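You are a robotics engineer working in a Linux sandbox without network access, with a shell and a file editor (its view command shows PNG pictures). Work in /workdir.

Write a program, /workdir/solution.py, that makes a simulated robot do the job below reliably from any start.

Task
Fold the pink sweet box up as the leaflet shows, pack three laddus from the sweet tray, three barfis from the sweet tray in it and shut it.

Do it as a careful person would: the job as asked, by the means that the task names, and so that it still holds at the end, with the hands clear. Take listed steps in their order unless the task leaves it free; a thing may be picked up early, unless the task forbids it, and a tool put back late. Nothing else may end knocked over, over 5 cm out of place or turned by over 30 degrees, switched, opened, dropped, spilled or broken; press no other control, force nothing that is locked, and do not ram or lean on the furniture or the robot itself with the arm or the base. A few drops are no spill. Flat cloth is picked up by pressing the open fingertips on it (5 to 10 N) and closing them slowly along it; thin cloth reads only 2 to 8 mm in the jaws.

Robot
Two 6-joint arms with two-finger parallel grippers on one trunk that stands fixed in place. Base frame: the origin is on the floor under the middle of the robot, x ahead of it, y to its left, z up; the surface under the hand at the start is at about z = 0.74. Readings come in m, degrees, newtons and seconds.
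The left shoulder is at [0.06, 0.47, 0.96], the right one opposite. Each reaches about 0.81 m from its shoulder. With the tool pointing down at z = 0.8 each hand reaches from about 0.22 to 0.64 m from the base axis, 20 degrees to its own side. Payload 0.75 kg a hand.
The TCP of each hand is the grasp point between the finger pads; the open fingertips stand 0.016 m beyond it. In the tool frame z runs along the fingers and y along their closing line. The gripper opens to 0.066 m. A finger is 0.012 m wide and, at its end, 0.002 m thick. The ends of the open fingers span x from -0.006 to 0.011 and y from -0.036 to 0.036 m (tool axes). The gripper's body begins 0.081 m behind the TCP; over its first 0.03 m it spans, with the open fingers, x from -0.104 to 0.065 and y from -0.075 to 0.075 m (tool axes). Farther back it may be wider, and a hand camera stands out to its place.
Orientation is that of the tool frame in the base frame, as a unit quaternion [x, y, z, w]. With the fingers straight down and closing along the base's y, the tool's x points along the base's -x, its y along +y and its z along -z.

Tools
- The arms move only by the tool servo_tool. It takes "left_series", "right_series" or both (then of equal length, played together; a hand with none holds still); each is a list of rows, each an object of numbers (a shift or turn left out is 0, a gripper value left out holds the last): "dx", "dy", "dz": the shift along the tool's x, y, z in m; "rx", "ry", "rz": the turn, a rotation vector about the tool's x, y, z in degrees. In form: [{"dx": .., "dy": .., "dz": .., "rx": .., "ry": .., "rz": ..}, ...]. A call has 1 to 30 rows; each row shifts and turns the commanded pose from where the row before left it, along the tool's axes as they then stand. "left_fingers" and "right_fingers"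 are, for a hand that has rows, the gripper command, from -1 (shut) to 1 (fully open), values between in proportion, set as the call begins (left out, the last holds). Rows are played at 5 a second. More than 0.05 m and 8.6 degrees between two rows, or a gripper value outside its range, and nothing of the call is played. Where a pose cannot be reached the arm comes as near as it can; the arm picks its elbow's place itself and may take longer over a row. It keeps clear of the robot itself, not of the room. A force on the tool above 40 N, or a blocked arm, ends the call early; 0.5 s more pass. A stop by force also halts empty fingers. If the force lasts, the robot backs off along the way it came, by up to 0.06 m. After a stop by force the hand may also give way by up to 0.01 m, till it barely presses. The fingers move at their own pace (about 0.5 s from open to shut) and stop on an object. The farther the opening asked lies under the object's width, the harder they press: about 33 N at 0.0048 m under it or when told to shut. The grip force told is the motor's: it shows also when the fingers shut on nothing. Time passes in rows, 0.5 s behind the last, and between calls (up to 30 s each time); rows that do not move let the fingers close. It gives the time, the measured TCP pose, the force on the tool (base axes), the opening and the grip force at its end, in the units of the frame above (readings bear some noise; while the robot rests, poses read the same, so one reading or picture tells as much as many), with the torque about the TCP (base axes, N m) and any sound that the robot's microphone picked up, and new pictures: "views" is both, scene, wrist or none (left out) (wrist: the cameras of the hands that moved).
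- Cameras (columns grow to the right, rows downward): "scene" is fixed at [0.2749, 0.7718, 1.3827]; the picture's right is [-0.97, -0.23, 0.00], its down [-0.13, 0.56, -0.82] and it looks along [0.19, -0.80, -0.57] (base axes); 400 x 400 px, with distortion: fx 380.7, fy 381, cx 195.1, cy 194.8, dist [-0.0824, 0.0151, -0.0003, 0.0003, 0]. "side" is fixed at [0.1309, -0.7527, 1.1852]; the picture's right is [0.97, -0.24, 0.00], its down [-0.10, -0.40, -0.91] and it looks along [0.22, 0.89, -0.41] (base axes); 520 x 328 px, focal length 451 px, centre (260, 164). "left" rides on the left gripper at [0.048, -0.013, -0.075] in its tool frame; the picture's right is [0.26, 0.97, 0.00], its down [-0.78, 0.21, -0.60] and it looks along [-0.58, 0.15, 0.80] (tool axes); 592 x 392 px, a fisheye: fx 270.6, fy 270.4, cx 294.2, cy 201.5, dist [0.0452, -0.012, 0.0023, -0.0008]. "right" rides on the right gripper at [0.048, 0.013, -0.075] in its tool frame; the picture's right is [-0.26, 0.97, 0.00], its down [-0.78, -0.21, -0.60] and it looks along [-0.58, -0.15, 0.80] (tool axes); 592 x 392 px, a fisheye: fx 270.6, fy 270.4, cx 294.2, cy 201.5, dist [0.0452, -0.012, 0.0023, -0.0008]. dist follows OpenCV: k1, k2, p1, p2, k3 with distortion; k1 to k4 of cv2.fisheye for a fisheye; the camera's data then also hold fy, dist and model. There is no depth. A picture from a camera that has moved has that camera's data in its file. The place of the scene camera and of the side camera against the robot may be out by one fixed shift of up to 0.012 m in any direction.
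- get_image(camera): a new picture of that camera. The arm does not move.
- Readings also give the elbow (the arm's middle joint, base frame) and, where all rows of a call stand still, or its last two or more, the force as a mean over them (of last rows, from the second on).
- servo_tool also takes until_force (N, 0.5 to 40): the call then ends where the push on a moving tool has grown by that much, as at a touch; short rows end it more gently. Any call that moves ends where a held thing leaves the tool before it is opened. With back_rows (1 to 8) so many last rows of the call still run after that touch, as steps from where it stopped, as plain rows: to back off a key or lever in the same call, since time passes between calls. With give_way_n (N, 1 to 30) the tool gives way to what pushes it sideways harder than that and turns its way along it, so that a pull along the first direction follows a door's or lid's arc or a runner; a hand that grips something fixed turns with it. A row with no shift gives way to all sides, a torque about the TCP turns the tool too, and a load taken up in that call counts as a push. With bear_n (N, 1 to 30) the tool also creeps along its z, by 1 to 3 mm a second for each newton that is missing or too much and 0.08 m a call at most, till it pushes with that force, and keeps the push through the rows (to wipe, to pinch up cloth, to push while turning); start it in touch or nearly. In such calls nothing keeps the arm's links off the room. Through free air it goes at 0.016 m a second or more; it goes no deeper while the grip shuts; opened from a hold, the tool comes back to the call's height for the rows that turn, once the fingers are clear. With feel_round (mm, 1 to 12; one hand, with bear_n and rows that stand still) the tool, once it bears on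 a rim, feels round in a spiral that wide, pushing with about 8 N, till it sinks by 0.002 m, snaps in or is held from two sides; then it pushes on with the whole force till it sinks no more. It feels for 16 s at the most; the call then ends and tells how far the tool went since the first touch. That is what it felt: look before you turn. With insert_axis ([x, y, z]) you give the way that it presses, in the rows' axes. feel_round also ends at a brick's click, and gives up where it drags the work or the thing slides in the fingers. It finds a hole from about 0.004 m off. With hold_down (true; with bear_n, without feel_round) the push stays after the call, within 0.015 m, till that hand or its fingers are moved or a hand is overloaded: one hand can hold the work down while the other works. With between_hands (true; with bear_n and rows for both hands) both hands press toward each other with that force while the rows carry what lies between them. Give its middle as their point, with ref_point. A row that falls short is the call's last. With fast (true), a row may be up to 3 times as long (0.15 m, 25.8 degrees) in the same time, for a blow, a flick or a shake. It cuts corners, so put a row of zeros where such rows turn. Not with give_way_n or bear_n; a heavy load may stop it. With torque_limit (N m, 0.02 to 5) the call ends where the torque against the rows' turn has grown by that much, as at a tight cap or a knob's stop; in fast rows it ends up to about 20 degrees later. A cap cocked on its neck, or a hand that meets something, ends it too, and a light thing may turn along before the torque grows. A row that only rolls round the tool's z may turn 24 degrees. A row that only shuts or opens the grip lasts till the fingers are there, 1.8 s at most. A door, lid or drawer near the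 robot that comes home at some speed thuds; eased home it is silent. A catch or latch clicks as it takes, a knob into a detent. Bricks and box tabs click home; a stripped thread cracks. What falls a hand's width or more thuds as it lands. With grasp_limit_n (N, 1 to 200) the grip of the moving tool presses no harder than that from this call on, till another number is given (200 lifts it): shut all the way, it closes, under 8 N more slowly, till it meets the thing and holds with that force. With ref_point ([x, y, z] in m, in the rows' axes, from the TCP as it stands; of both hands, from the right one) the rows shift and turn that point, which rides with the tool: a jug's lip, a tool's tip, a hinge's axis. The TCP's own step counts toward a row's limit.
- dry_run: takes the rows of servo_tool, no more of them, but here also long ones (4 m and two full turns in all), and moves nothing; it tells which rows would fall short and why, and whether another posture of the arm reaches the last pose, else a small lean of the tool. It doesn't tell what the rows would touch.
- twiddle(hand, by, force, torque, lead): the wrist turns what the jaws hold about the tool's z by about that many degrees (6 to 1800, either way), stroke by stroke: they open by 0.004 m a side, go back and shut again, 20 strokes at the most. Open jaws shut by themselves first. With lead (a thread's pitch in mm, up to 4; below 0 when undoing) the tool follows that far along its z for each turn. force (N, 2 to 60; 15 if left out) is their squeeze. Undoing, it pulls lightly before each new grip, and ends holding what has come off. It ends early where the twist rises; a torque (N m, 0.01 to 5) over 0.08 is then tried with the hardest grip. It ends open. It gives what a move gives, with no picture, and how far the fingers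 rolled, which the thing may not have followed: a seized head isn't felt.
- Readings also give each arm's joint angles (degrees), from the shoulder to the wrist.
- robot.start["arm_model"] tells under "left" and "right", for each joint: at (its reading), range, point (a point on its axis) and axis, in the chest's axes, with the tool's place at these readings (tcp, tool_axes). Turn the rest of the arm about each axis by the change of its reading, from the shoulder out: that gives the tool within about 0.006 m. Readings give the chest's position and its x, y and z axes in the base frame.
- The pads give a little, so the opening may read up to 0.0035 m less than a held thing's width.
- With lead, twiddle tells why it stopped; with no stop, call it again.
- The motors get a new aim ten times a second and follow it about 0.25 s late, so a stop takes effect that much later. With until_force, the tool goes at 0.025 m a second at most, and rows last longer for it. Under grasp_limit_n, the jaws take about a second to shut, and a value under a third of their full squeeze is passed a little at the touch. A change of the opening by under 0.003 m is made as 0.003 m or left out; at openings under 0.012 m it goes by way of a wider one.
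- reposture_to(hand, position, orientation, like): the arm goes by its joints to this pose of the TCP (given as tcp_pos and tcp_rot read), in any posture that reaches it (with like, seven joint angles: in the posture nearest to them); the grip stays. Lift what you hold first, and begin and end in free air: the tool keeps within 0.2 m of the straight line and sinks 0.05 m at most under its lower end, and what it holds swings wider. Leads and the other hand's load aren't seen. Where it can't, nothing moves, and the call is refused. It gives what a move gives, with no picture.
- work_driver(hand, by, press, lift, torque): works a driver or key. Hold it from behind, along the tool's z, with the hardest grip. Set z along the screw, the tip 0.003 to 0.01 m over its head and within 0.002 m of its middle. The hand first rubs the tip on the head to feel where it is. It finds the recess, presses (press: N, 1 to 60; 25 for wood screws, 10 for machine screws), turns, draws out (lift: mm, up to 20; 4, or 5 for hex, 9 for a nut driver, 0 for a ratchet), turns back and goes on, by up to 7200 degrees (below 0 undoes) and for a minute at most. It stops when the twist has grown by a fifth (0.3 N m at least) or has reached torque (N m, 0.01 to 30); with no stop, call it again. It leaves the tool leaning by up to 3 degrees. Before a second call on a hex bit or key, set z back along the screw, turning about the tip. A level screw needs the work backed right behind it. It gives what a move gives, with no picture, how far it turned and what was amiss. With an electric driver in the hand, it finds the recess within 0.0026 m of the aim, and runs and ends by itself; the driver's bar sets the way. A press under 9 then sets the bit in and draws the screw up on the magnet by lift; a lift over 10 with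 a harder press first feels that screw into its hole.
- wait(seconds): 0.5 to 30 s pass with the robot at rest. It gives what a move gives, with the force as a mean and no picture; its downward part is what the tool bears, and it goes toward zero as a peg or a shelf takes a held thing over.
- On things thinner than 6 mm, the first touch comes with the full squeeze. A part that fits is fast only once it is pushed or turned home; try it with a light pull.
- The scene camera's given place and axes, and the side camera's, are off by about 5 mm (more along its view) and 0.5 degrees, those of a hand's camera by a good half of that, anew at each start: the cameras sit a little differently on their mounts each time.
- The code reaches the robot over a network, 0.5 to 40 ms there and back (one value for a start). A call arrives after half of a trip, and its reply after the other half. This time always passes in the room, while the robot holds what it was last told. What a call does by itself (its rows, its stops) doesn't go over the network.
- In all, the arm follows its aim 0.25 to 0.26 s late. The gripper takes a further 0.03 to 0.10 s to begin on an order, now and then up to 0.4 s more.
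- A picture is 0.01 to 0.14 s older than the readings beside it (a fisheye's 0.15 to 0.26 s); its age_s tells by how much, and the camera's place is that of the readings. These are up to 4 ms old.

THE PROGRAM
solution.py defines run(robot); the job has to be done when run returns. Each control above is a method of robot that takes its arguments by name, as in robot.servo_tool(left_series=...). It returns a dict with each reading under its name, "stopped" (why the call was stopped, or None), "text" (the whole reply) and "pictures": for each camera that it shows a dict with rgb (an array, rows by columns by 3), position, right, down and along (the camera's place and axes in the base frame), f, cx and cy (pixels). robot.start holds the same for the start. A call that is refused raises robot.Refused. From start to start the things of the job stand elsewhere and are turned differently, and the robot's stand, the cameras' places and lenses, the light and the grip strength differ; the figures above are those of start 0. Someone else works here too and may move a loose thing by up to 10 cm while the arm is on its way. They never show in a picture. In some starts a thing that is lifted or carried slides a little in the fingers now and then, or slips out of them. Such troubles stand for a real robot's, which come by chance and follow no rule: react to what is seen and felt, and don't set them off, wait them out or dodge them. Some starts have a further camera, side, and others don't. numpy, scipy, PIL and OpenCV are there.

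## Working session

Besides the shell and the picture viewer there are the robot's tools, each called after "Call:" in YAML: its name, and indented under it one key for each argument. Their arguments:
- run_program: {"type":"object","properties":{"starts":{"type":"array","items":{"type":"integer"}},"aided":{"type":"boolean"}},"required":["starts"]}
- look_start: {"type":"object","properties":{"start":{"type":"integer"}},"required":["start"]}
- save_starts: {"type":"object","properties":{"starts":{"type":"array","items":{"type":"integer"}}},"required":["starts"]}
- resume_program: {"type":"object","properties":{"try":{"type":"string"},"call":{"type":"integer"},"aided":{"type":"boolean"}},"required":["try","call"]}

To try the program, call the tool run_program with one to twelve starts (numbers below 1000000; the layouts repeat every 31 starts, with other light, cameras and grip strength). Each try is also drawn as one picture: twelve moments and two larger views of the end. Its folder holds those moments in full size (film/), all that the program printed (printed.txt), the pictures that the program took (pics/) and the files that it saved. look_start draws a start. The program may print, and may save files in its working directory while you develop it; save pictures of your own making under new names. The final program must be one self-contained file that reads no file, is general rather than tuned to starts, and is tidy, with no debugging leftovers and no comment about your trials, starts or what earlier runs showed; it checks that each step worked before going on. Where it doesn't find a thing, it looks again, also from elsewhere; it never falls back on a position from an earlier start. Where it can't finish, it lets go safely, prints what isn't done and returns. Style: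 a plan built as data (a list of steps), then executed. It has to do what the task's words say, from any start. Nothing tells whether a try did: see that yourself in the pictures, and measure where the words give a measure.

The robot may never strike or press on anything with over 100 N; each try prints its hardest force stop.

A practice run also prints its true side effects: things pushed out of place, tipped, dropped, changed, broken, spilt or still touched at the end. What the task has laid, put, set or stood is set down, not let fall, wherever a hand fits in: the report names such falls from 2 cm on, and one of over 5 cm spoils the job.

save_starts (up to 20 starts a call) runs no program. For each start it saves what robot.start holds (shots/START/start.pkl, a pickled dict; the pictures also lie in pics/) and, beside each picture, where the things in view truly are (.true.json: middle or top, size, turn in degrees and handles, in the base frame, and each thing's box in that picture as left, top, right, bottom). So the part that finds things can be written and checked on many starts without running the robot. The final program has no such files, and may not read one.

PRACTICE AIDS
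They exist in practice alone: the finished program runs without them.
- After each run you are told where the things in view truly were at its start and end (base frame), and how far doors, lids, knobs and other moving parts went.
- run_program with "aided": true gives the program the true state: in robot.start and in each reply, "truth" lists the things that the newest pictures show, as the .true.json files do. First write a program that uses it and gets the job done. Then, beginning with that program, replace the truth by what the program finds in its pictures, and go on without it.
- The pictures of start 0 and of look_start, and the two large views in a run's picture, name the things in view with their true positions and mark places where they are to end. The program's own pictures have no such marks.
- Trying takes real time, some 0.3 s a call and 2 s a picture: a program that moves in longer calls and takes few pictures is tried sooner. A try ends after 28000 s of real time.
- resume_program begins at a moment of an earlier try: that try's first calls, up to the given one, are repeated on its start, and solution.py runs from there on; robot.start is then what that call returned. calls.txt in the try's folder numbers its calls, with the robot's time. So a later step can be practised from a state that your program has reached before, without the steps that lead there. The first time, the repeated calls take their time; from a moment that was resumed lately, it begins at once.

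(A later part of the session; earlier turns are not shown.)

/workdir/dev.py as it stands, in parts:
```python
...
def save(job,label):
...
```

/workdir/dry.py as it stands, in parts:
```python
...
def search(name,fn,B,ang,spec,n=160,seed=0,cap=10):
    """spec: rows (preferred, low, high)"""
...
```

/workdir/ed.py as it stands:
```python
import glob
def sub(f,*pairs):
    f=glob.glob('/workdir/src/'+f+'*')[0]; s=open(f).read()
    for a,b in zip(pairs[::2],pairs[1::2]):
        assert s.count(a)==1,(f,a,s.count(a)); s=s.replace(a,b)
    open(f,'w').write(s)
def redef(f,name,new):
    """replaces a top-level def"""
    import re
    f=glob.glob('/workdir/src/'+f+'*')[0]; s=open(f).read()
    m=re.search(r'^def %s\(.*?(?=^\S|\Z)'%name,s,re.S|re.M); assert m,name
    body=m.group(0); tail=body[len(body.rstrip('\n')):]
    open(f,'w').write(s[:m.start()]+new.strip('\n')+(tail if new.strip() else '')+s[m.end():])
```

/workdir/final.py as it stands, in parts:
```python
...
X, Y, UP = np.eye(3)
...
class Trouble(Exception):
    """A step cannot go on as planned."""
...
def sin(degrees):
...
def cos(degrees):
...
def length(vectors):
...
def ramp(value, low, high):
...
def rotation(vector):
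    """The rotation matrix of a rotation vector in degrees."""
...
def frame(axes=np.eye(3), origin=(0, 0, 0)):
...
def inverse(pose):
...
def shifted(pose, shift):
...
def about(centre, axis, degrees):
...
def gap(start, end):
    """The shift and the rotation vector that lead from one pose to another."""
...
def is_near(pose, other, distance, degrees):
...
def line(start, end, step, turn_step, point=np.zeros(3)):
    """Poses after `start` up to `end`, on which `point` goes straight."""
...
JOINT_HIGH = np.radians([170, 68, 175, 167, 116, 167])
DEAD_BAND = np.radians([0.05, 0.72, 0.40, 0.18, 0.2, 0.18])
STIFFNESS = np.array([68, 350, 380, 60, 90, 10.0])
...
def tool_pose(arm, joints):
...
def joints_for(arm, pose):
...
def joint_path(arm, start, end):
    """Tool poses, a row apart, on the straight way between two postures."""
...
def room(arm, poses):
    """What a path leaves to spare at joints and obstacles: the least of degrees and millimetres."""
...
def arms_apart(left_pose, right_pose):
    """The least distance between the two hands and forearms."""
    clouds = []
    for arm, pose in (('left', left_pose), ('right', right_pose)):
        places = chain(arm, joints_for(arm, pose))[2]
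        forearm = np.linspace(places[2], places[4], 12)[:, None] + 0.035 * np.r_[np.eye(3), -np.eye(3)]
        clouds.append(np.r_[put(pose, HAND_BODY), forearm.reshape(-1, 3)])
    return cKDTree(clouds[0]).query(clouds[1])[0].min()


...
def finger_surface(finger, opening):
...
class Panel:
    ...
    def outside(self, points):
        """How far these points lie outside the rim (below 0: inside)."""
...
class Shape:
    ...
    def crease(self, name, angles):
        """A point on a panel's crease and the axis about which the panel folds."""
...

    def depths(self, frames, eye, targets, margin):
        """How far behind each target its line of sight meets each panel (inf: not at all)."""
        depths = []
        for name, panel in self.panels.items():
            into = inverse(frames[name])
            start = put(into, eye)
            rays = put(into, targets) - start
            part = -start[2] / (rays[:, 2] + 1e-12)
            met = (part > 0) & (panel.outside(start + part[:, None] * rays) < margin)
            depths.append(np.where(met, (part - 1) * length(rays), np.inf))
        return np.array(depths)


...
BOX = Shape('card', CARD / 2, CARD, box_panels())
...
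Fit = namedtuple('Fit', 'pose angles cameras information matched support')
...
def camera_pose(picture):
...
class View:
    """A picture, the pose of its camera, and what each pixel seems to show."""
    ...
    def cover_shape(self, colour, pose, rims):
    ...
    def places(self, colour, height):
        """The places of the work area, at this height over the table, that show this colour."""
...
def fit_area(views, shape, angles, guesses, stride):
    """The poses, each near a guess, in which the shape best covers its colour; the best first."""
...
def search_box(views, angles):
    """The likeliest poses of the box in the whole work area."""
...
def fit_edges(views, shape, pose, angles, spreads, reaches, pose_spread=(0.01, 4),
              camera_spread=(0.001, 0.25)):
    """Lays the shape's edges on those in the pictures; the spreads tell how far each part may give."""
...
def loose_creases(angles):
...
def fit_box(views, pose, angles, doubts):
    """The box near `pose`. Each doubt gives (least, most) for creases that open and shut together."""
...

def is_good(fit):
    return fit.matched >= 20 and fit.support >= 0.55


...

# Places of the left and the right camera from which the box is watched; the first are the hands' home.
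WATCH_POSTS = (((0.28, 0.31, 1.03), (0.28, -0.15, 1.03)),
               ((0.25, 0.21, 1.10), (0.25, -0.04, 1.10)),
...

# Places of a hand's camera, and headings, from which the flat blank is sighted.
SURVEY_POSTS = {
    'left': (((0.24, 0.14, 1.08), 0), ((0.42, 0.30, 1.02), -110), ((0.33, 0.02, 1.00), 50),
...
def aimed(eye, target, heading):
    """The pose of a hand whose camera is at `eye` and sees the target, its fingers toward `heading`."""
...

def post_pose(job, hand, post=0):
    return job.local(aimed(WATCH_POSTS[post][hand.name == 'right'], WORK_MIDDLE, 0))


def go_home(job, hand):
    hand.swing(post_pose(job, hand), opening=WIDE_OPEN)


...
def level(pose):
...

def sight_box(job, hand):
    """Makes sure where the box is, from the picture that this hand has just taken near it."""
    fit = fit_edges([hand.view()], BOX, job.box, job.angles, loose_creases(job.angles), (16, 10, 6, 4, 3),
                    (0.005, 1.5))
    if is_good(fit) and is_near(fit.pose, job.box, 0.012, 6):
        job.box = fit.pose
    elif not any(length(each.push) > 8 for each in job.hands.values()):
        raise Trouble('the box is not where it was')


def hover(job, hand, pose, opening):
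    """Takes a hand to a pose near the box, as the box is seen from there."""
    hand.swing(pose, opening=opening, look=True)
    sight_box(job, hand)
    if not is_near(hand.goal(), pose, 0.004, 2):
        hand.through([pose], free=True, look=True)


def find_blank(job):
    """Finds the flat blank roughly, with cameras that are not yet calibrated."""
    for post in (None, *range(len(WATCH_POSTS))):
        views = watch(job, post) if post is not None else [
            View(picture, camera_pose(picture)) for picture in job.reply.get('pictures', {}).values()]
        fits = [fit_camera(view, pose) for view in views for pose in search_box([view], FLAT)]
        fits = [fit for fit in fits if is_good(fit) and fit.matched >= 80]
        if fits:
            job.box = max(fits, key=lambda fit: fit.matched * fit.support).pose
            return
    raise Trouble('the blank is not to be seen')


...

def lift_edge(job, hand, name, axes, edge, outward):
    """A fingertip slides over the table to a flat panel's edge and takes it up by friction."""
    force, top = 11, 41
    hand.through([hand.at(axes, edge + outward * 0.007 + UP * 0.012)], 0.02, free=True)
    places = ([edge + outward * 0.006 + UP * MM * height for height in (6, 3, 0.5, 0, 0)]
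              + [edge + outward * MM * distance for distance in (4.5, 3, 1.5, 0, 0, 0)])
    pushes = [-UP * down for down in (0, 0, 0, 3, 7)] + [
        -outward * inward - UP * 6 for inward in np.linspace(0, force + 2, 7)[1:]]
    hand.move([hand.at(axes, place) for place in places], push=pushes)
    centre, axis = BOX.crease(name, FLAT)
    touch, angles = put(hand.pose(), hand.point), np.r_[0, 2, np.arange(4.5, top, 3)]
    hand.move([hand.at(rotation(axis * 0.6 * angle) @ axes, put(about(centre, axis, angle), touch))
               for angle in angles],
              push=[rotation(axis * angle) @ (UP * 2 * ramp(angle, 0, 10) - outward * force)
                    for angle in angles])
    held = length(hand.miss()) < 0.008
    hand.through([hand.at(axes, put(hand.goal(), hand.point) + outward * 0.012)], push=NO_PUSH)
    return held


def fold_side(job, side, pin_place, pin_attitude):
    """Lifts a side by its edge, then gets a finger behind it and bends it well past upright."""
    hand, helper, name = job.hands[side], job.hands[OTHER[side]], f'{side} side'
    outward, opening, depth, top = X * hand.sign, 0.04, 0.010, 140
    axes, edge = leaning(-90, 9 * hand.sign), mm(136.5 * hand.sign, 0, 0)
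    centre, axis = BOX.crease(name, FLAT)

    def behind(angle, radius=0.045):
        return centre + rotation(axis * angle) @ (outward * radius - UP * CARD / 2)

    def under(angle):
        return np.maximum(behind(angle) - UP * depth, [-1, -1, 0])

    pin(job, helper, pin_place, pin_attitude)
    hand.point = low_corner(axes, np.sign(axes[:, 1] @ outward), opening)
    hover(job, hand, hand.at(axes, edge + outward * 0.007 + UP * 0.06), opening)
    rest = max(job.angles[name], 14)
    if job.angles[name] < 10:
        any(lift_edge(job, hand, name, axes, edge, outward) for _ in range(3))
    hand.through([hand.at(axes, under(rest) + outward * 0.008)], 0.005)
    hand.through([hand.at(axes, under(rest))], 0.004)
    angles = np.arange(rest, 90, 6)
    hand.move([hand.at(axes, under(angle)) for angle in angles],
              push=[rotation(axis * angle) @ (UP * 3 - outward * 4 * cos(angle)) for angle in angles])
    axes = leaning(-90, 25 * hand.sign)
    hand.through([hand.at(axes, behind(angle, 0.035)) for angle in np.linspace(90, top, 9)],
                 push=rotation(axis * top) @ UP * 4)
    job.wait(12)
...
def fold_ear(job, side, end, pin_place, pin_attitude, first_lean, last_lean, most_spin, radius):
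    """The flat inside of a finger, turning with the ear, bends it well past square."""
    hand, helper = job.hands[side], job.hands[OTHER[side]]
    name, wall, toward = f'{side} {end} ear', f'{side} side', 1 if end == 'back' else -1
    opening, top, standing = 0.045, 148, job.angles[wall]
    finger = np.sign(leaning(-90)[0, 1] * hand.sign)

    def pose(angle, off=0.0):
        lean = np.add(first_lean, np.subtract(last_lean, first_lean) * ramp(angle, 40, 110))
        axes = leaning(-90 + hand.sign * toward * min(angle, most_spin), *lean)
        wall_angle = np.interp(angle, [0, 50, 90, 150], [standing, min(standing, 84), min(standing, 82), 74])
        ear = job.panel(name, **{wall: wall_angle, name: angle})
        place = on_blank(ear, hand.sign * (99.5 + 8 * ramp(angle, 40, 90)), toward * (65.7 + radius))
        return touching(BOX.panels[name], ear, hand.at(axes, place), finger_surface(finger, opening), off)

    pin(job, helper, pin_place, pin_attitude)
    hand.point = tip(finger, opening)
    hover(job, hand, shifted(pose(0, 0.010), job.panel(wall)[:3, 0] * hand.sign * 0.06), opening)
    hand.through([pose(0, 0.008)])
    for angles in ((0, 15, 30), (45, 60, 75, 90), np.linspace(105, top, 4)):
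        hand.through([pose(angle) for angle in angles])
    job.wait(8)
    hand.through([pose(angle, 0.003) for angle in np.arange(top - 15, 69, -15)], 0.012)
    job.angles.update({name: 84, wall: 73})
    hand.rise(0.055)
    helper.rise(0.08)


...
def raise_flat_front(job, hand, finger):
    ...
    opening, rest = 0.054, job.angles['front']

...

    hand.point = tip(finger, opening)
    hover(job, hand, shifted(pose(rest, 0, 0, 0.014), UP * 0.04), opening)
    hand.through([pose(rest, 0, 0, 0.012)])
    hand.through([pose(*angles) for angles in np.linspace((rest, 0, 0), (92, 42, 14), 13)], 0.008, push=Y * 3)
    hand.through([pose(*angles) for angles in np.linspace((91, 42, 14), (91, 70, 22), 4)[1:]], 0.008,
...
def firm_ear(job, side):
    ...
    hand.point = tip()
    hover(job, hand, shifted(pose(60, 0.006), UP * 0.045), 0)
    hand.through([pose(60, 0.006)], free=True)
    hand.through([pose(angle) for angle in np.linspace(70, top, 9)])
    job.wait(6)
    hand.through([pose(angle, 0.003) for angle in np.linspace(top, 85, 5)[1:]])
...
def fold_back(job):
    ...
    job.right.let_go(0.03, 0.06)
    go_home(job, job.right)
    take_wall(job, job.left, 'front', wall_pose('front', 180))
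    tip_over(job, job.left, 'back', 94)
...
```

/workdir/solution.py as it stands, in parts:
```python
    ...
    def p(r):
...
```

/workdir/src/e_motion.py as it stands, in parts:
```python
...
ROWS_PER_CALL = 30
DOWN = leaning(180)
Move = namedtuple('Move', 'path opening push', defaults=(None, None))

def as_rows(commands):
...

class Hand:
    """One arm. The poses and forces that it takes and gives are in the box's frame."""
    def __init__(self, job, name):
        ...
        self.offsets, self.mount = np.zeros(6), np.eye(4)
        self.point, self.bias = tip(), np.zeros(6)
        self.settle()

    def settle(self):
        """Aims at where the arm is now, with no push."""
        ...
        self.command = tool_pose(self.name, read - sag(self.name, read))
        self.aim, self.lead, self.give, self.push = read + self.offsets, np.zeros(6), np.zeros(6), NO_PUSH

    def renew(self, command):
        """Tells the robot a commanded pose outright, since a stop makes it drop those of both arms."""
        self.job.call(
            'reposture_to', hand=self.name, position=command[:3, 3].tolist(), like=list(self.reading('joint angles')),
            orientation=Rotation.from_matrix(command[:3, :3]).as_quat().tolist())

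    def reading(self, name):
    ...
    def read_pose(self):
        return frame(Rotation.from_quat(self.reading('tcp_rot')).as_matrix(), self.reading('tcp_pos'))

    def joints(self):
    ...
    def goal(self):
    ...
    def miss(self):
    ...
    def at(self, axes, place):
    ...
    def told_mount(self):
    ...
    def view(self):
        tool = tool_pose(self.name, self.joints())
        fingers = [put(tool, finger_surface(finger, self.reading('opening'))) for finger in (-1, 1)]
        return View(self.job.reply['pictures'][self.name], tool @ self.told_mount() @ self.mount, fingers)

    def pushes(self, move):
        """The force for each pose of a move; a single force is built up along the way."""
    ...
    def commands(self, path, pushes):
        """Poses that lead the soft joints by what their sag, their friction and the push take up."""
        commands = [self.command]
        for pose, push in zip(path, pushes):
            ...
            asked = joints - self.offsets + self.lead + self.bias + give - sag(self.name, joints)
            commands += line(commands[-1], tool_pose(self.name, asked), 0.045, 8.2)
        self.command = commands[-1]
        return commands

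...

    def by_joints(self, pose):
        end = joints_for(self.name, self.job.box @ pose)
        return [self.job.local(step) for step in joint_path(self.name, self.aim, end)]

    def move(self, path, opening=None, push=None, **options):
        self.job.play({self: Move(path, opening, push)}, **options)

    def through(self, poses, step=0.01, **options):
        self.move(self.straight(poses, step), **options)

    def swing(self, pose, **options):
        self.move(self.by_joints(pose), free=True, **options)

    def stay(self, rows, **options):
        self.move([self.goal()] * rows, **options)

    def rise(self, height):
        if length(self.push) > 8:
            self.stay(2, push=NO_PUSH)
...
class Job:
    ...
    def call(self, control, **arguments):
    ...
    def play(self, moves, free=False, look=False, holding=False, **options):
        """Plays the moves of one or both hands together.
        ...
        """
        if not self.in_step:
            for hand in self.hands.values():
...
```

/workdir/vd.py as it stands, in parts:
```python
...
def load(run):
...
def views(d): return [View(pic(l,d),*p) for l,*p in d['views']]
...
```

```bash
cd /workdir; ./st 068_start2 12 12 150 | sed 's/fold_front>//; s/roll_front>/>/' | head -30; ./st 068_start3 12 12 150 | sed 's/fold_front>//; s/roll_front>/>/' | head -22
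```

```text
=== 12 fold up the front wall and roll it in @217
218 554s >take_wall>hover>swing L13 e1.8,2.2,-2.9 F1,0,1 o37.7/0  
    sight_box (345,126,-23.9) moved -1.4,-1.5,-0.1 err 4.7,-2.2,-0.9 m57 s0.88
219 556s >take_wall L8 e-1.0,-0.0,-0.1 F-2,1,2 o37.7/0 [340,128,741,-23] beL79 
220 557s >take_wall>grip L3 e0.1,0.0,0.0 F-2,0,2 o2.0/33 [339,128,742,-23] sL92 
221 558s roll_front L2 e0.3,0.4,-0.4 F-0,1,17 o2.0/33 [339,128,741,-23] 
222 561s >raise_flat_front>hover>swing R11 e2.0,0.0,-2.1 F-0,-2,1 o53.9/0  
    sight_box (348,125,-23.8) moved 3.3,-0.6,0.1 err 9.0,-2.7,-0.8 m12 s0.57
223 562s >raise_flat_front R5 e1.0,-0.9,-0.6 F1,-3,4 o54.2/0  
224 568s >raise_flat_front R26 e3.2,3.7,5.2 F0,-4,2 o53.9/0 [343,132,741,-21] in11 top53 fr83 feR90 feL89 
225 569s >raise_flat_front R3 e3.0,2.4,2.8 F1,-2,4 o54.2/1  top87 in12 fr80 sR88 
226 570s roll_front R2 e3.0,-1.0,3.7 F-0,-10,13 o41.8/6  in14 top93 fr77 feR104 sR91 
227 571s roll_front R2 e2.9,1.5,10.7 F1,-11,19 o41.5/9  fr79 feR106 
228 573s roll_front R2 e3.1,4.1,16.4 F0,-10,21 o40.0/17 [343,133,741,-21] in38 top75 fr81 
229 574s roll_front R2 e3.0,6.8,20.7 F0,-8,22 o34.2/20  top45 in75 fr86 
230 575s roll_front R1 e2.9,10.5,22.8 F1,-4,21 o29.6/31  top19 in104 fr90 
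231 576s roll_front R5 e0.3,12.8,18.3 F-0,7,15 o29.0/28 [341,130,741,-23] in106 feR105 
!! TROUBLE the right hand does not hold what it should >check_hold
232 578s stand_back L2 e-0.1,-0.9,-0.1 F3,-4,-5 o2.0/32 [340,129,742,-23] in107 
233 579s stand_back>let_go L2 e-0.1,-0.8,0.0 F2,-0,-2 o49.9/0  in109 feR103 
234 580s stand_back>let_go L3 e0.2,-0.7,2.5 F0,-1,-2 o49.9/0  top16 in113 feL100 
235 582s stand_back R3 e0.4,4.3,9.0 F0,2,-0 o20.9/30 [342,133,747,-23,t3] in116 feR99 feL98 
236 583s stand_back>let_go R2 e0.4,4.3,9.1 F1,1,-0 o49.6/0 [347,146,742,-22] in66 top35 fr56 feR84 sL84 feL87 sR84 
237 584s stand_back>let_go R3 e0.1,-1.6,-4.6 F0,1,-1 o49.6/0  fr52 
238 587s inspect>watch L12 e-0.7,-1.0,1.5 F1,-0,-2 o65.8/0 R12 e-0.8,-0.4,-0.7 F1,4,-1 o65.8/0  
   fit_box (351,148,-24.0) err 3.8,1.8,-2.0 m342 s0.57 0.1s
239 589s watch  
   fit_box (353,148,-23.5) err 5.5,1.6,-1.5 m490 s0.87 fr 49/? top 41/35.1 in 61/65.6 1.0s
240 593s bring>shift_box>take_wall>hover>swing L15 e1.0,1.5,-0.9 F-3,1,-1 o38.0/0  
    sight_box (353,146,-23.3) moved 0.8,-1.5,0.2 err 6.4,0.1,-1.3 m154 s0.93
=== 12 fold up the front wall and roll it in @195
196 485s >take_wall>hover>swing L13 e-2.9,-0.9,-2.8 F1,1,2 o37.8/0  
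    sight_box (346,129,-24.0) moved 1.4,1.6,0.3 err 2.7,2.6,0.0 m47 s0.84
197 488s >take_wall L8 e-0.4,-0.3,-1.7 F-2,-1,0 o37.8/0  beL76 
198 489s >take_wall>grip L3 e1.0,0.0,-1.8 F-1,0,1 o1.9/34 [344,125,742,-24] sL91 beL71 
199 490s roll_front L2 e1.5,0.0,-2.0 F-0,2,18 o1.9/34 [344,125,741,-24] 
200 492s >raise_flat_front>hover>swing R11 e-0.7,0.2,0.4 F-0,-2,1 o53.8/0  
    sight_box (347,126,-24.1) moved 1.4,-2.6,-0.1 err 3.1,1.0,-0.1 m18 s0.90
201 494s >raise_flat_front R5 e-0.9,-0.7,-0.4 F0,-3,2 o53.8/0  
202 500s >raise_flat_front R26 e3.5,0.3,2.0 F0,-7,3 o53.1/0 [347,128,741,-23] in12 top41 fr91 feR96 feL90 
203 501s >raise_flat_front R3 e3.2,1.5,3.0 F1,-6,6 o53.4/0  top66 in20 feR98 
204 502s roll_front R2 e3.1,-0.8,0.5 F1,-6,7 o40.3/0  top76 in25 fr88 feR95 sR87 
205 503s roll_front R2 e2.8,-0.5,-0.9 F-0,-1,5 o37.9/2  in43 feR92 
206 504s roll_front R2 e2.5,-1.6,-2.6 F0,-2,5 o33.4/1  in62 
207 505s roll_front R2 e2.1,-2.5,-6.0 F0,-2,4 o27.2/1 [346,128,741,-23] in79 feR89 
208 506s roll_front R1 e1.5,-1.9,-5.5 F-1,-3,4 o22.6/2  in86 
209 508s roll_front R5 e-1.9,-3.7,-10.1 F0,-1,-1 o8.2/33 [343,125,741,-25] in110 fr90 top70 beL69 
210 509s >let_go L2 e1.1,-1.0,-1.2 F-0,-0,-2 o25.0/0 [343,124,742,-25] beL66 
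211 510s >let_go L3 e0.5,1.1,-0.2 F-1,-0,-2 o25.0/0  
212 513s fold_front R11 e-9.2,4.1,-0.4 F-2,-1,8 o8.2/33 [381,58,742,-24] 
213 515s lock_front>hover>swing L10 e-0.2,-0.0,-2.2 F-1,1,1  
    sight_box (382,59,-24.4) moved -1.3,1.4,1.6 err 0.9,0.9,-0.4 m129 s0.74
```

```bash
cd /workdir; cat > x2.py <<'E'
from vd import *
from multiprocessing import Pool
D=[d for d in load('068') if d.get('caller')=='sight_box']
def one(d):
    rng=np.random.default_rng(d['n']); v=views(d); out=[]
    for r in (0,.015,.025,.05,.09):
        a=rng.uniform(0,360); P=shifted(d['pose']@frame(rotation(UP*rng.normal(0,3*(r>0)))),(r*cos(a),r*sin(a),0))
        f=fit_edges(v,BOX,P,d['angles'],*d['args'])
        out.append((f.matched,f.support,is_near(f.pose,P,.012,6),length(gap(f.pose,Fit(*d['fit']).pose)[:2])*1e3))
    return out
with Pool(2) as p: R=np.array(p.map(one,D))
print(len(D))
for d,r in zip(D,R):
    if r[0,1]<.6 or r[0,0]<25: print(d['run'][4:],d['n'],d['tag'][:40],r[0].round(2).tolist())
for i in range(1,5):
    r=R[:,i]; wrong=(r[:,3]>6)&(r[:,2]>0)
    print(i,[(t,int((wrong&(r[:,0]>=20)&(r[:,1]>=t)).sum())) for t in(.55,.5,.45,.4,.35)])
E
python x2.py
```

```text
182
start1 217 fold_front>roll_front>raise_flat_front>h [19.0, 1.0, 1.0, 0.0]
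start2 164 fold_ear>hover>sight_box [111.0, 0.6, 1.0, 0.0]
start2 222 fold_front>roll_front>raise_flat_front>h [12.0, 0.57, 1.0, 0.0]
start3 200 fold_front>roll_front>raise_flat_front>h [18.0, 0.9, 1.0, 0.0]
start4 49 bring>slide_blank>hover>sight_box [41.0, 0.53, 1.0, 0.0]
start4 59 bring>slide_blank>hover>sight_box [49.0, 0.55, 1.0, 0.0]
start4 130 fold_ear>pin>hover>sight_box [39.0, 0.58, 1.0, 0.0]
start4 133 fold_ear>hover>sight_box [66.0, 0.47, 1.0, 0.0]
start4 168 fold_ear>hover>sight_box [97.0, 0.53, 1.0, 0.0]
start4 227 fold_front>roll_front>raise_flat_front>h [17.0, 0.82, 1.0, 0.0]
start4 286 fold_flaps>raise_lid>clasp>hover>sight_b [204.0, 0.49, 1.0, 0.0]
start4 293 fold_flaps>raise_lid>clasp>hover>sight_b [198.0, 0.56, 1.0, 0.0]
start4 354 bring>shift_box>take_wall>hover>sight_bo [42.0, 0.39, 1.0, 0.0]
start4 360 count_packed>hover>sight_box [61.0, 0.53, 1.0, 0.0]
1 [(0.55, 16), (0.5, 18), (0.45, 18), (0.4, 22), (0.35, 26)]
2 [(0.55, 7), (0.5, 8), (0.45, 10), (0.4, 11), (0.35, 17)]
3 [(0.55, 11), (0.5, 14), (0.45, 15), (0.4, 16), (0.35, 17)]
4 [(0.55, 0), (0.5, 0), (0.45, 0), (0.4, 0), (0.35, 1)]
```

```bash
cd /workdir; cat > x2.py <<'E'
from vd import *
from multiprocessing import Pool
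import time
D=[d for d in load('068') if d.get('caller')=='sight_box']
def one(d):
    rng=np.random.default_rng(d['n']); v=views(d); out=[]
    for r in (0,.015,.025,.05,.09):
        a=rng.uniform(0,360); P=shifted(d['pose']@frame(rotation(UP*rng.normal(0,3*(r>0)))),(r*cos(a),r*sin(a),0))
        t=time.process_time()
        f=fit_edges(v,BOX,P,d['angles'],*d['args'])
        A=fit_area(v,BOX,d['angles'],[level(P)],.008)[0]
        g=fit_edges(v,BOX,A,d['angles'],*d['args'])
        rims=BOX.rims(d['angles']); cf,cg=[v[0].cover_shape('card',x.pose,rims) for x in(f,g)]
        tot=4*np.maximum(v[0].votes['card'],0).sum()
        out.append((f.matched,f.support,is_near(f.pose,P,.012,6),length(gap(f.pose,Fit(*d['fit']).pose)[:2])*1e3,g.matched,g.support,is_near(g.pose,P,.012,6),length(gap(g.pose,Fit(*d['fit']).pose)[:2])*1e3,cf/tot,cg/tot,time.process_time()-t))
    return out
with Pool(2) as p: R=np.array(p.map(one,D))
np.save('/tmp/R.npy',R)
print('t',R[:,:,-1].mean(), 'cover pct',np.percentile(R[:,0,8],[0,2,5,10,50]).round(2))
for d,r in zip(D,R):
    if r[0,7]>5 and r[0,4]*r[0,5]>r[0,0]*r[0,1] or r[0,8]<.75: print(d['run'][4:],d['n'],d['tag'][:30],r[0].round(2).tolist())
for i in range(1,5):
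    r=R[:,i]; wrong=(r[:,3]>6)&(r[:,2]>0)&(r[:,0]>=20)&(r[:,1]>=.42); better=(r[:,4]*r[:,5]>1.1*r[:,0]*r[:,1])
    print(i,wrong.sum(),(wrong&~better).sum(),(wrong&(r[:,9]-r[:,8]<.02)).sum(),(wrong&~better&(r[:,9]-r[:,8]<.02)).sum(),np.sort(r[wrong,8]).round(2))
print(np.sort(R[:,0,9]-R[:,0,8])[-8:].round(3))
E
python x2.py
```

```text
t 0.1439417434967033 cover pct [0.1 0.6 0.7 0.8 1. ]
start1 103 fold_side>pin>hover>sight_box [38.0, 0.69, 1.0, 0.0, 38.0, 0.69, 1.0, 1.47, 0.69, 0.69, 0.13]
start1 232 fold_front>lock_front>hover>si [141.0, 0.8, 1.0, 0.0, 138.0, 0.75, 1.0, 0.42, 0.72, 0.72, 0.16]
start1 269 fold_front>lock_front>hover>si [143.0, 0.8, 1.0, 0.0, 147.0, 0.78, 1.0, 0.07, 0.74, 0.74, 0.16]
start2 108 fold_side>pin>hover>sight_box [39.0, 0.83, 1.0, 0.0, 42.0, 0.89, 1.0, 5.17, 1.0, 1.0, 0.12]
start2 266 fold_front>lock_front>hover>si [124.0, 0.68, 1.0, 0.0, 121.0, 0.69, 1.0, 0.79, 0.74, 0.74, 0.15]
start4 46 bring>slide_blank>hover>sight_ [66.0, 0.84, 1.0, 0.0, 66.0, 0.84, 1.0, 0.39, 0.71, 0.71, 0.11]
start4 49 bring>slide_blank>hover>sight_ [41.0, 0.53, 1.0, 0.0, 41.0, 0.53, 1.0, 0.04, 0.74, 0.74, 0.11]
start4 56 bring>slide_blank>hover>sight_ [47.0, 0.61, 1.0, 0.0, 47.0, 0.61, 1.0, 0.12, 0.46, 0.46, 0.11]
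start4 59 bring>slide_blank>hover>sight_ [49.0, 0.55, 1.0, 0.0, 49.0, 0.55, 1.0, 0.29, 0.63, 0.63, 0.13]
start4 82 fold_side>hover>sight_box [81.0, 0.9, 1.0, 0.0, 80.0, 0.88, 1.0, 0.29, 0.68, 0.68, 0.12]
start4 97 fold_side>pin>hover>sight_box [50.0, 0.91, 1.0, 0.0, 51.0, 0.91, 1.0, 0.22, 0.44, 0.44, 0.13]
start4 115 fold_side>pin>hover>sight_box [27.0, 0.81, 1.0, 0.0, 27.0, 0.82, 1.0, 0.55, 0.05, 0.05, 0.13]
start4 144 fold_ear>pin>hover>sight_box [94.0, 0.75, 1.0, 0.0, 94.0, 0.75, 1.0, 0.44, 0.24, 0.24, 0.13]
start4 286 fold_flaps>raise_lid>clasp>hov [204.0, 0.49, 1.0, 0.0, 204.0, 0.47, 1.0, 0.48, 0.72, 0.72, 0.17]
start4 354 bring>shift_box>take_wall>hove [42.0, 0.39, 1.0, 0.0, 47.0, 0.7, 0.0, 33.09, 0.66, 0.68, 0.17]
1 21 3 9 2 [0.1 0.8 0.8 0.9 0.9 0.9 0.9 0.9 0.9 0.9 0.9 0.9 0.9 0.9 0.9 0.9 1.  1.  1.  1.  1. ]
2 10 2 5 2 [0.1 0.7 0.8 0.8 0.9 0.9 0.9 1.  1.  1. ]
3 16 3 6 2 [0.9 0.9 0.9 0.9 0.9 0.9 0.9 0.9 0.9 0.9 0.9 0.9 0.9 1.  1.  1. ]
4 0 0 0 0 []
[0.  0.  0.  0.  0.  0.  0.  0.1]
```

```bash
cd /workdir; cp -r src exp/src_068
cat > x3.py <<'E'
from ed import *
sub('b','''DEAD_BAND = ''','''MOTOR_LOW = np.radians([-174, -103, 22, -174, -104, -174])
MOTOR_HIGH = np.radians([174, 69.5, 177, 174, 125, 174])
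DEAD_BAND = ''',
'''        forearm = np.linspace(places[2], places[4], 12)[:, None] + 0.035 * np.r_[np.eye(3), -np.eye(3)]
''','''        girth = 0.035 * np.r_[np.eye(3), -np.eye(3)]
        forearm = np.linspace(places[2], places[4], 12)[:, None] + girth
''')
sub('c','''    def depths(self''','''    def distances(self, angles, points):
        """How far each point is from the nearest panel."""
        frames, distances = self.frames(angles), []
        for name, panel in self.panels.items():
            local = put(inverse(frames[name]), points)
            distances.append(np.hypot(np.maximum(panel.outside(local), 0), local[..., 2]))
        return np.min(distances, axis=0)

    def depths(self''')
sub('e','''Move = namedtuple''','''OPEN_HAND = np.r_[HAND_BODY, finger_surface(-1, WIDE_OPEN)[::3], finger_surface(1, WIDE_OPEN)[::3]]
Move = namedtuple''',
'''class Hand:''','''def harmless_stop(reply, holding):
    """The row after which a call ended for no reason that matters; None if it ran to its end."""
    for name, why in reply.items():
        if 'out of reach' in name:
            short = re.search(r'row (\\d+).*take that pose.*by ([\\d.]+) m and ([\\d.]+) deg', why)
            if not short or float(short[2]) > 0.004 or float(short[3]) > 6:
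                raise Trouble('a pose is out of reach')
            return int(short[1])
    if reply['stopped']:
        loose = re.search(r'row (\\d+).*held thing', reply['stopped'])
        if holding or not loose:
            raise Trouble(reply['stopped'])
        return int(loose[1])
    return None


class Hand:''',
'''        self.point, self.bias = tip(), np.zeros(6)
''','''        self.point, self.bias, self.watching = tip(), np.zeros(6), False
''',
'''        self.aim, self.lead, self.give, self.push = read + self.offsets, np.zeros(6), np.zeros(6), NO_PUSH
''','''        self.aim, self.push = read + self.offsets, NO_PUSH
        self.lead, self.give = np.zeros((2, 6))
''',
'''        """Tells the robot a commanded pose outright, since a stop makes it drop those of both arms."""
        self.job.call(
            'reposture_to', hand=self.name, position=command[:3, 3].tolist(), like=list(self.reading('joint angles')),
            orientation=Rotation.from_matrix(command[:3, :3]).as_quat().tolist())
''','''        """Gives the robot a commanded pose outright, since a stop makes it drop both arms' ones."""
        self.job.call('reposture_to', hand=self.name, position=command[:3, 3].tolist(),
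                      orientation=Rotation.from_matrix(command[:3, :3]).as_quat().tolist(),
                      like=list(self.reading('joint angles')))

    def start_afresh(self):
        """Drops any push; returns whether the robot's commanded pose is known exactly now."""
        self.settle()
        try:
            self.renew(self.command)
        except self.job.robot.Refused:
            self.command = self.read_pose()
            return False
        return True
''',
'''        return frame(Rotation.from_quat(self.reading('tcp_rot')).as_matrix(), self.reading('tcp_pos'))
''','''        axes = Rotation.from_quat(self.reading('tcp_rot')).as_matrix()
        return frame(axes, self.reading('tcp_pos'))
''',
'''        tool = tool_pose(self.name, self.joints())
        fingers = [put(tool, finger_surface(finger, self.reading('opening'))) for finger in (-1, 1)]
        return View(self.job.reply['pictures'][self.name], tool @ self.told_mount() @ self.mount, fingers)
''','''        tool, picture = tool_pose(self.name, self.joints()), self.job.reply['pictures'][self.name]
        fingers = [put(tool, finger_surface(finger, self.reading('opening'))) for finger in (-1, 1)]
        return View(picture, tool @ self.told_mount() @ self.mount, fingers)
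''',
'''        """Poses that lead the soft joints by what their sag, their friction and the push take up."""
''','''        """Poses that lead the soft joints by what their sag, their friction and the push take."""
''',
'''            commands += line(commands[-1], tool_pose(self.name, asked), 0.045, 8.2)
        self.command = commands[-1]
''','''            asked = np.clip(asked, MOTOR_LOW, MOTOR_HIGH)
            commands += line(commands[-1], tool_pose(self.name, asked), 0.045, 8.2)
        self.command, self.watching = commands[-1], False
''',
'''    def by_joints(self, pose):
        end = joints_for(self.name, self.job.box @ pose)
        return [self.job.local(step) for step in joint_path(self.name, self.aim, end)]
''','''    def by_joints(self, pose):
        """A way to the pose on which the joints turn evenly; it goes round the box if need be."""
        job, start, ways = self.job, self.goal(), []
        detours = [(np.zeros(3), UP * 0.05, UP * 0.1, -end[:3, 2] * 0.07) for end in (start, pose)]
        for out, into in sorted(product(*detours), key=lambda shifts: length(shifts).sum()):
            stops = [shifted(start, out)] * int(out.any()) + [shifted(pose, into)] * int(into.any())
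            if stops and room(self.name, [job.box @ stop for stop in stops]) < 0:
                continue
            joints = [joints_for(self.name, job.box @ stop) for stop in (start, *stops, pose)]
            path = [job.local(step) for leg in zip(joints, joints[1:])
                    for step in joint_path(self.name, *leg)]
            gaps = BOX.distances(job.angles, np.array([put(step, OPEN_HAND)
                                                       for step in (start, *path)])).min(1)
            ways.append((gaps.min() - min(gaps[0], gaps[-1], 0.03), path))
            if ways[-1][0] > -0.003:
                break
        return max(ways, key=lambda way: way[0])[1]
''')
s=open('src/e_motion.py').read()
i=s.index('        if not self.in_step:')
s=s[:i]+'''        in_step = self.in_step or all([hand.start_afresh() for hand in self.hands.values()])
        self.in_step = False
        series = {hand: hand.commands(move.path, hand.pushes(move)) for hand, move in moves.items()}
        count, done = max(map(len, series.values())) - 1 + (2 if look else 0), 0
        for hand, move in moves.items():
            series[hand] += [hand.command] * (count + 1 - len(series[hand]))
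            if move.opening is not None:
                fingers = np.clip(2 * move.opening / WIDE_OPEN - 1, -1, 1)
                options[f'{hand.name}_fingers'] = float(fingers)
        while done < count:
            last = min(done + ROWS_PER_CALL, count)
            rows = {f'{hand.name}_series': as_rows(series[hand][done:last + 1]) for hand in moves}
            views = {'views': 'wrist'} if look and last == count else {}
            self.call('servo_tool', **rows, **views, **options)
            row = harmless_stop(self.reply, holding)
            if row is not None:
                last = done + max(row, 1)
                for hand in self.hands.values():
                    hand.renew(series[hand][last] if hand in series else hand.command)
            done = last
        if look and row is not None:
            self.call('servo_tool', views='wrist',
                      **{f'{hand.name}_series': as_rows([hand.command] * 3) for hand in moves})
        self.in_step = in_step
        for hand in moves if free else ():
            hand.bias = np.clip(hand.bias + 0.5 * (hand.aim - hand.joints()), -0.03, 0.03)
'''
open('src/e_motion.py','w').write(s)
sub('f','''# Places of the left and the right camera from which the box is watched; the first are the hands' home.
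''','''# Places of the left and the right camera: from which the box is watched, and out of the way.
''','''
# Places of a hand's camera, and headings''','''PARKING_POST = ((0.30, 0.42, 1.07), (0.30, -0.29, 1.07))

# Places of a hand's camera, and headings''')
redef('f','post_pose','''
def to_post(job, hand, post):
    pose = aimed(post[hand.name == 'right'], WORK_MIDDLE, 0)
    return Move(hand.by_joints(job.local(pose)), WIDE_OPEN)
''')
redef('f','go_home','''
def park(job, hand):
    job.play({hand: to_post(job, hand, PARKING_POST)}, free=True)
''')
redef('f','watch','''
def watch(job, post=WATCH_POSTS[0]):
    hands = job.hands.values()
    job.play({hand: to_post(job, hand, post) for hand in hands}, free=True, look=True)
    for hand in hands:
        hand.watching = True
    return [hand.view() for hand in hands]
''')
redef('f','inspect','''
def merit(fit):
    return fit.matched * fit.support


def inspect(job, doubts=()):
    """Takes both hands clear and finds the box, and the angles of the creases that are in doubt."""
    for post in WATCH_POSTS:
        views = watch(job, post)
        fit = fit_box(views, level(job.box), job.angles, doubts)
        if not is_good(fit):
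            poses = search_box(views, job.angles)
            fit = max([fit, *(fit_box(views, pose, job.angles, doubts) for pose in poses)], key=merit)
        if is_good(fit):
            job.box, job.angles = fit.pose, fit.angles
            return
    raise Trouble('the box is not to be seen')
''')
redef('f','adopt','')
redef('f','sight_box','''
def sight_box(job, hand):
    """Makes sure where the box is, from the picture that this hand has just taken near it."""
    views = [hand.view()]
    fit, rival = (fit_edges(views, BOX, pose, job.angles, loose_creases(job.angles),
                            (16, 10, 6, 4, 3), (0.005, 1.5))
                  for pose in (job.box, *fit_area(views, BOX, job.angles, [job.box], 0.008)))
    if merit(rival) > 1.15 * merit(fit):
        fit = rival
    if is_good(fit, 0.45) and is_near(fit.pose, job.box, 0.012, 6):
        job.box = fit.pose
    elif not any(length(each.push) > 8 for each in job.hands.values()):
        raise Trouble('the box is not where it was')
''')
redef('f','hover','''
def hover(job, hand, pose, opening):
    """Takes a hand to a pose near the box, as seen from there; an idle other hand makes way."""
    moves = {other: to_post(job, other, PARKING_POST)
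             for other in job.hands.values() if other.watching and other is not hand}
    job.play({**moves, hand: Move(hand.by_joints(pose), opening)}, free=True, look=True)
    sight_box(job, hand)
    if not is_near(hand.goal(), pose, 0.004, 2):
        hand.through([pose], free=True)
''')
sub('f','''    for post in (None, *range(len(WATCH_POSTS))):
        views = watch(job, post) if post is not None else [
            View(picture, camera_pose(picture)) for picture in job.reply.get('pictures', {}).values()]
''','''    for post in (None, *WATCH_POSTS):
        pictures = job.reply.get('pictures', {}).values()
        views = watch(job, post) if post else [View(one, camera_pose(one)) for one in pictures]
''','''max(fits, key=lambda fit: fit.matched * fit.support).pose''','max(fits, key=merit).pose',
'''    go_home(job, hand)
    return sightings''','''    park(job, hand)
    return sightings''',
'''        find_blank(job)
        watch(job)
''','''        find_blank(job)
    park(job, job.right)
''')
sub('d','''def is_good(fit):
    return fit.matched >= 20 and fit.support >= 0.55''','''def is_good(fit, support=0.55):
    return fit.matched >= 20 and fit.support >= support''')
redef('h','lift_edge','''
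def lift_edge(job, hand, name, axes, edge, outward):
    """A fingertip slides over the table to a flat panel's edge and takes it up by friction."""
    force, top, start = 11, 41, edge + outward * 0.006
    hand.through([hand.at(axes, start + UP * 0.012)], 0.02, free=True)
    hand.move([hand.at(axes, start + mm(0, 0, height)) for height in (6, 3, 1.5, 0.5, 0.5)],
              push=np.outer((0, 0, 0, -2, -4), UP))
    floor = edge + UP * (put(hand.pose(), hand.point)[2] - 0.0007)
    slide = np.array([(6, 2, 0, 0), (6, 1, 0, 2), (6, 0, 0, 6), (4.5, 0, 2, 6), (3, 0, 4.5, 6),
                      (1.5, 0, 6.5, 6), (0, 0, 9, 6), (0, 0, 11, 6), (0, 0, force + 2, 6)])
    hand.move([hand.at(axes, floor + (outward * out + UP * up) * MM) for out, up in slide[:, :2]],
              push=-slide[:, 2:] @ [outward, UP])
    centre, axis = BOX.crease(name, FLAT)
    touch, angles = put(hand.pose(), hand.point), np.r_[0, 2, np.arange(4.5, top, 3)]
    hand.move([hand.at(rotation(axis * 0.6 * angle) @ axes, put(about(centre, axis, angle), touch))
               for angle in angles],
              push=[rotation(axis * angle) @ (UP * 2 * ramp(angle, 0, 10) - outward * force)
                    for angle in angles])
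    held = length(hand.miss()) < 0.008
    hand.through([hand.at(axes, put(hand.goal(), hand.point) + outward * 0.012)], push=NO_PUSH)
    return held
''')
sub('h','0.04, 0.010, 140','0.04, 0.010, 136',
'''    if job.angles[name] < 10:
        any(lift_edge(job, hand, name, axes, edge, outward) for _ in range(3))
''','''    lifts = (lift_edge(job, hand, name, axes, edge, outward) for _ in range(3))
    if job.angles[name] < 9 and not any(lifts):
        raise Trouble(f'the {name} slips off the fingertip')
''',
"hand.sign * toward * min(angle, most_spin), *lean)","hand.sign * toward * np.clip(angle, 0, most_spin), *lean)",
'''    hover(job, hand, shifted(pose(0, 0.010), job.panel(wall)[:3, 0] * hand.sign * 0.06), opening)
    hand.through([pose(0, 0.008)])
    for angles in ((0, 15, 30), (45, 60, 75, 90), np.linspace(105, top, 4)):
''','''    start, along = min(job.angles[name], 0), job.panel(wall)[:3, 0] * hand.sign
    hover(job, hand, shifted(pose(start, 0.010), along * 0.06), opening)
    hand.through([pose(start, 0.008)])
    for angles in (np.linspace(start, 30, 3), (45, 60, 75, 90), np.linspace(105, top, 4)):
''',
'''    hover(job, hand, shifted(pose(rest, 0, 0, 0.014), UP * 0.04), opening)
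    hand.through([pose(rest, 0, 0, 0.012)])
''','''    hover(job, hand, shifted(pose(rest, 0, 0, 0.014), UP * 0.10), opening)
    hand.through([shifted(pose(rest, 0, 0, 0.013), UP * 0.03)], 0.02, free=True)
    hand.through([pose(rest, 0, 0, 0.012)])
''',
'''    hover(job, hand, shifted(pose(60, 0.006), UP * 0.045), 0)
    hand.through([pose(60, 0.006)], free=True)
    hand.through([pose(angle) for angle in np.linspace(70, top, 9)])
''','''    start = min(job.angles[name] - 10, 52)
    hover(job, hand, shifted(pose(start, 0.006), UP * 0.045), 0)
    hand.through([pose(start, 0.006)], free=True)
    hand.through([pose(angle) for angle in np.linspace(start + 10, top, 10)])
''',
'''    go_home(job, job.right)
''','''    park(job, job.right)
''')
E
python x3.py; grep -n "go_home\|post_pose\|adopt" src/*.py
```

```text
src/i_packing.py:57:    go_home(job, job.right)
src/i_packing.py:72:    go_home(job, job.right)
```

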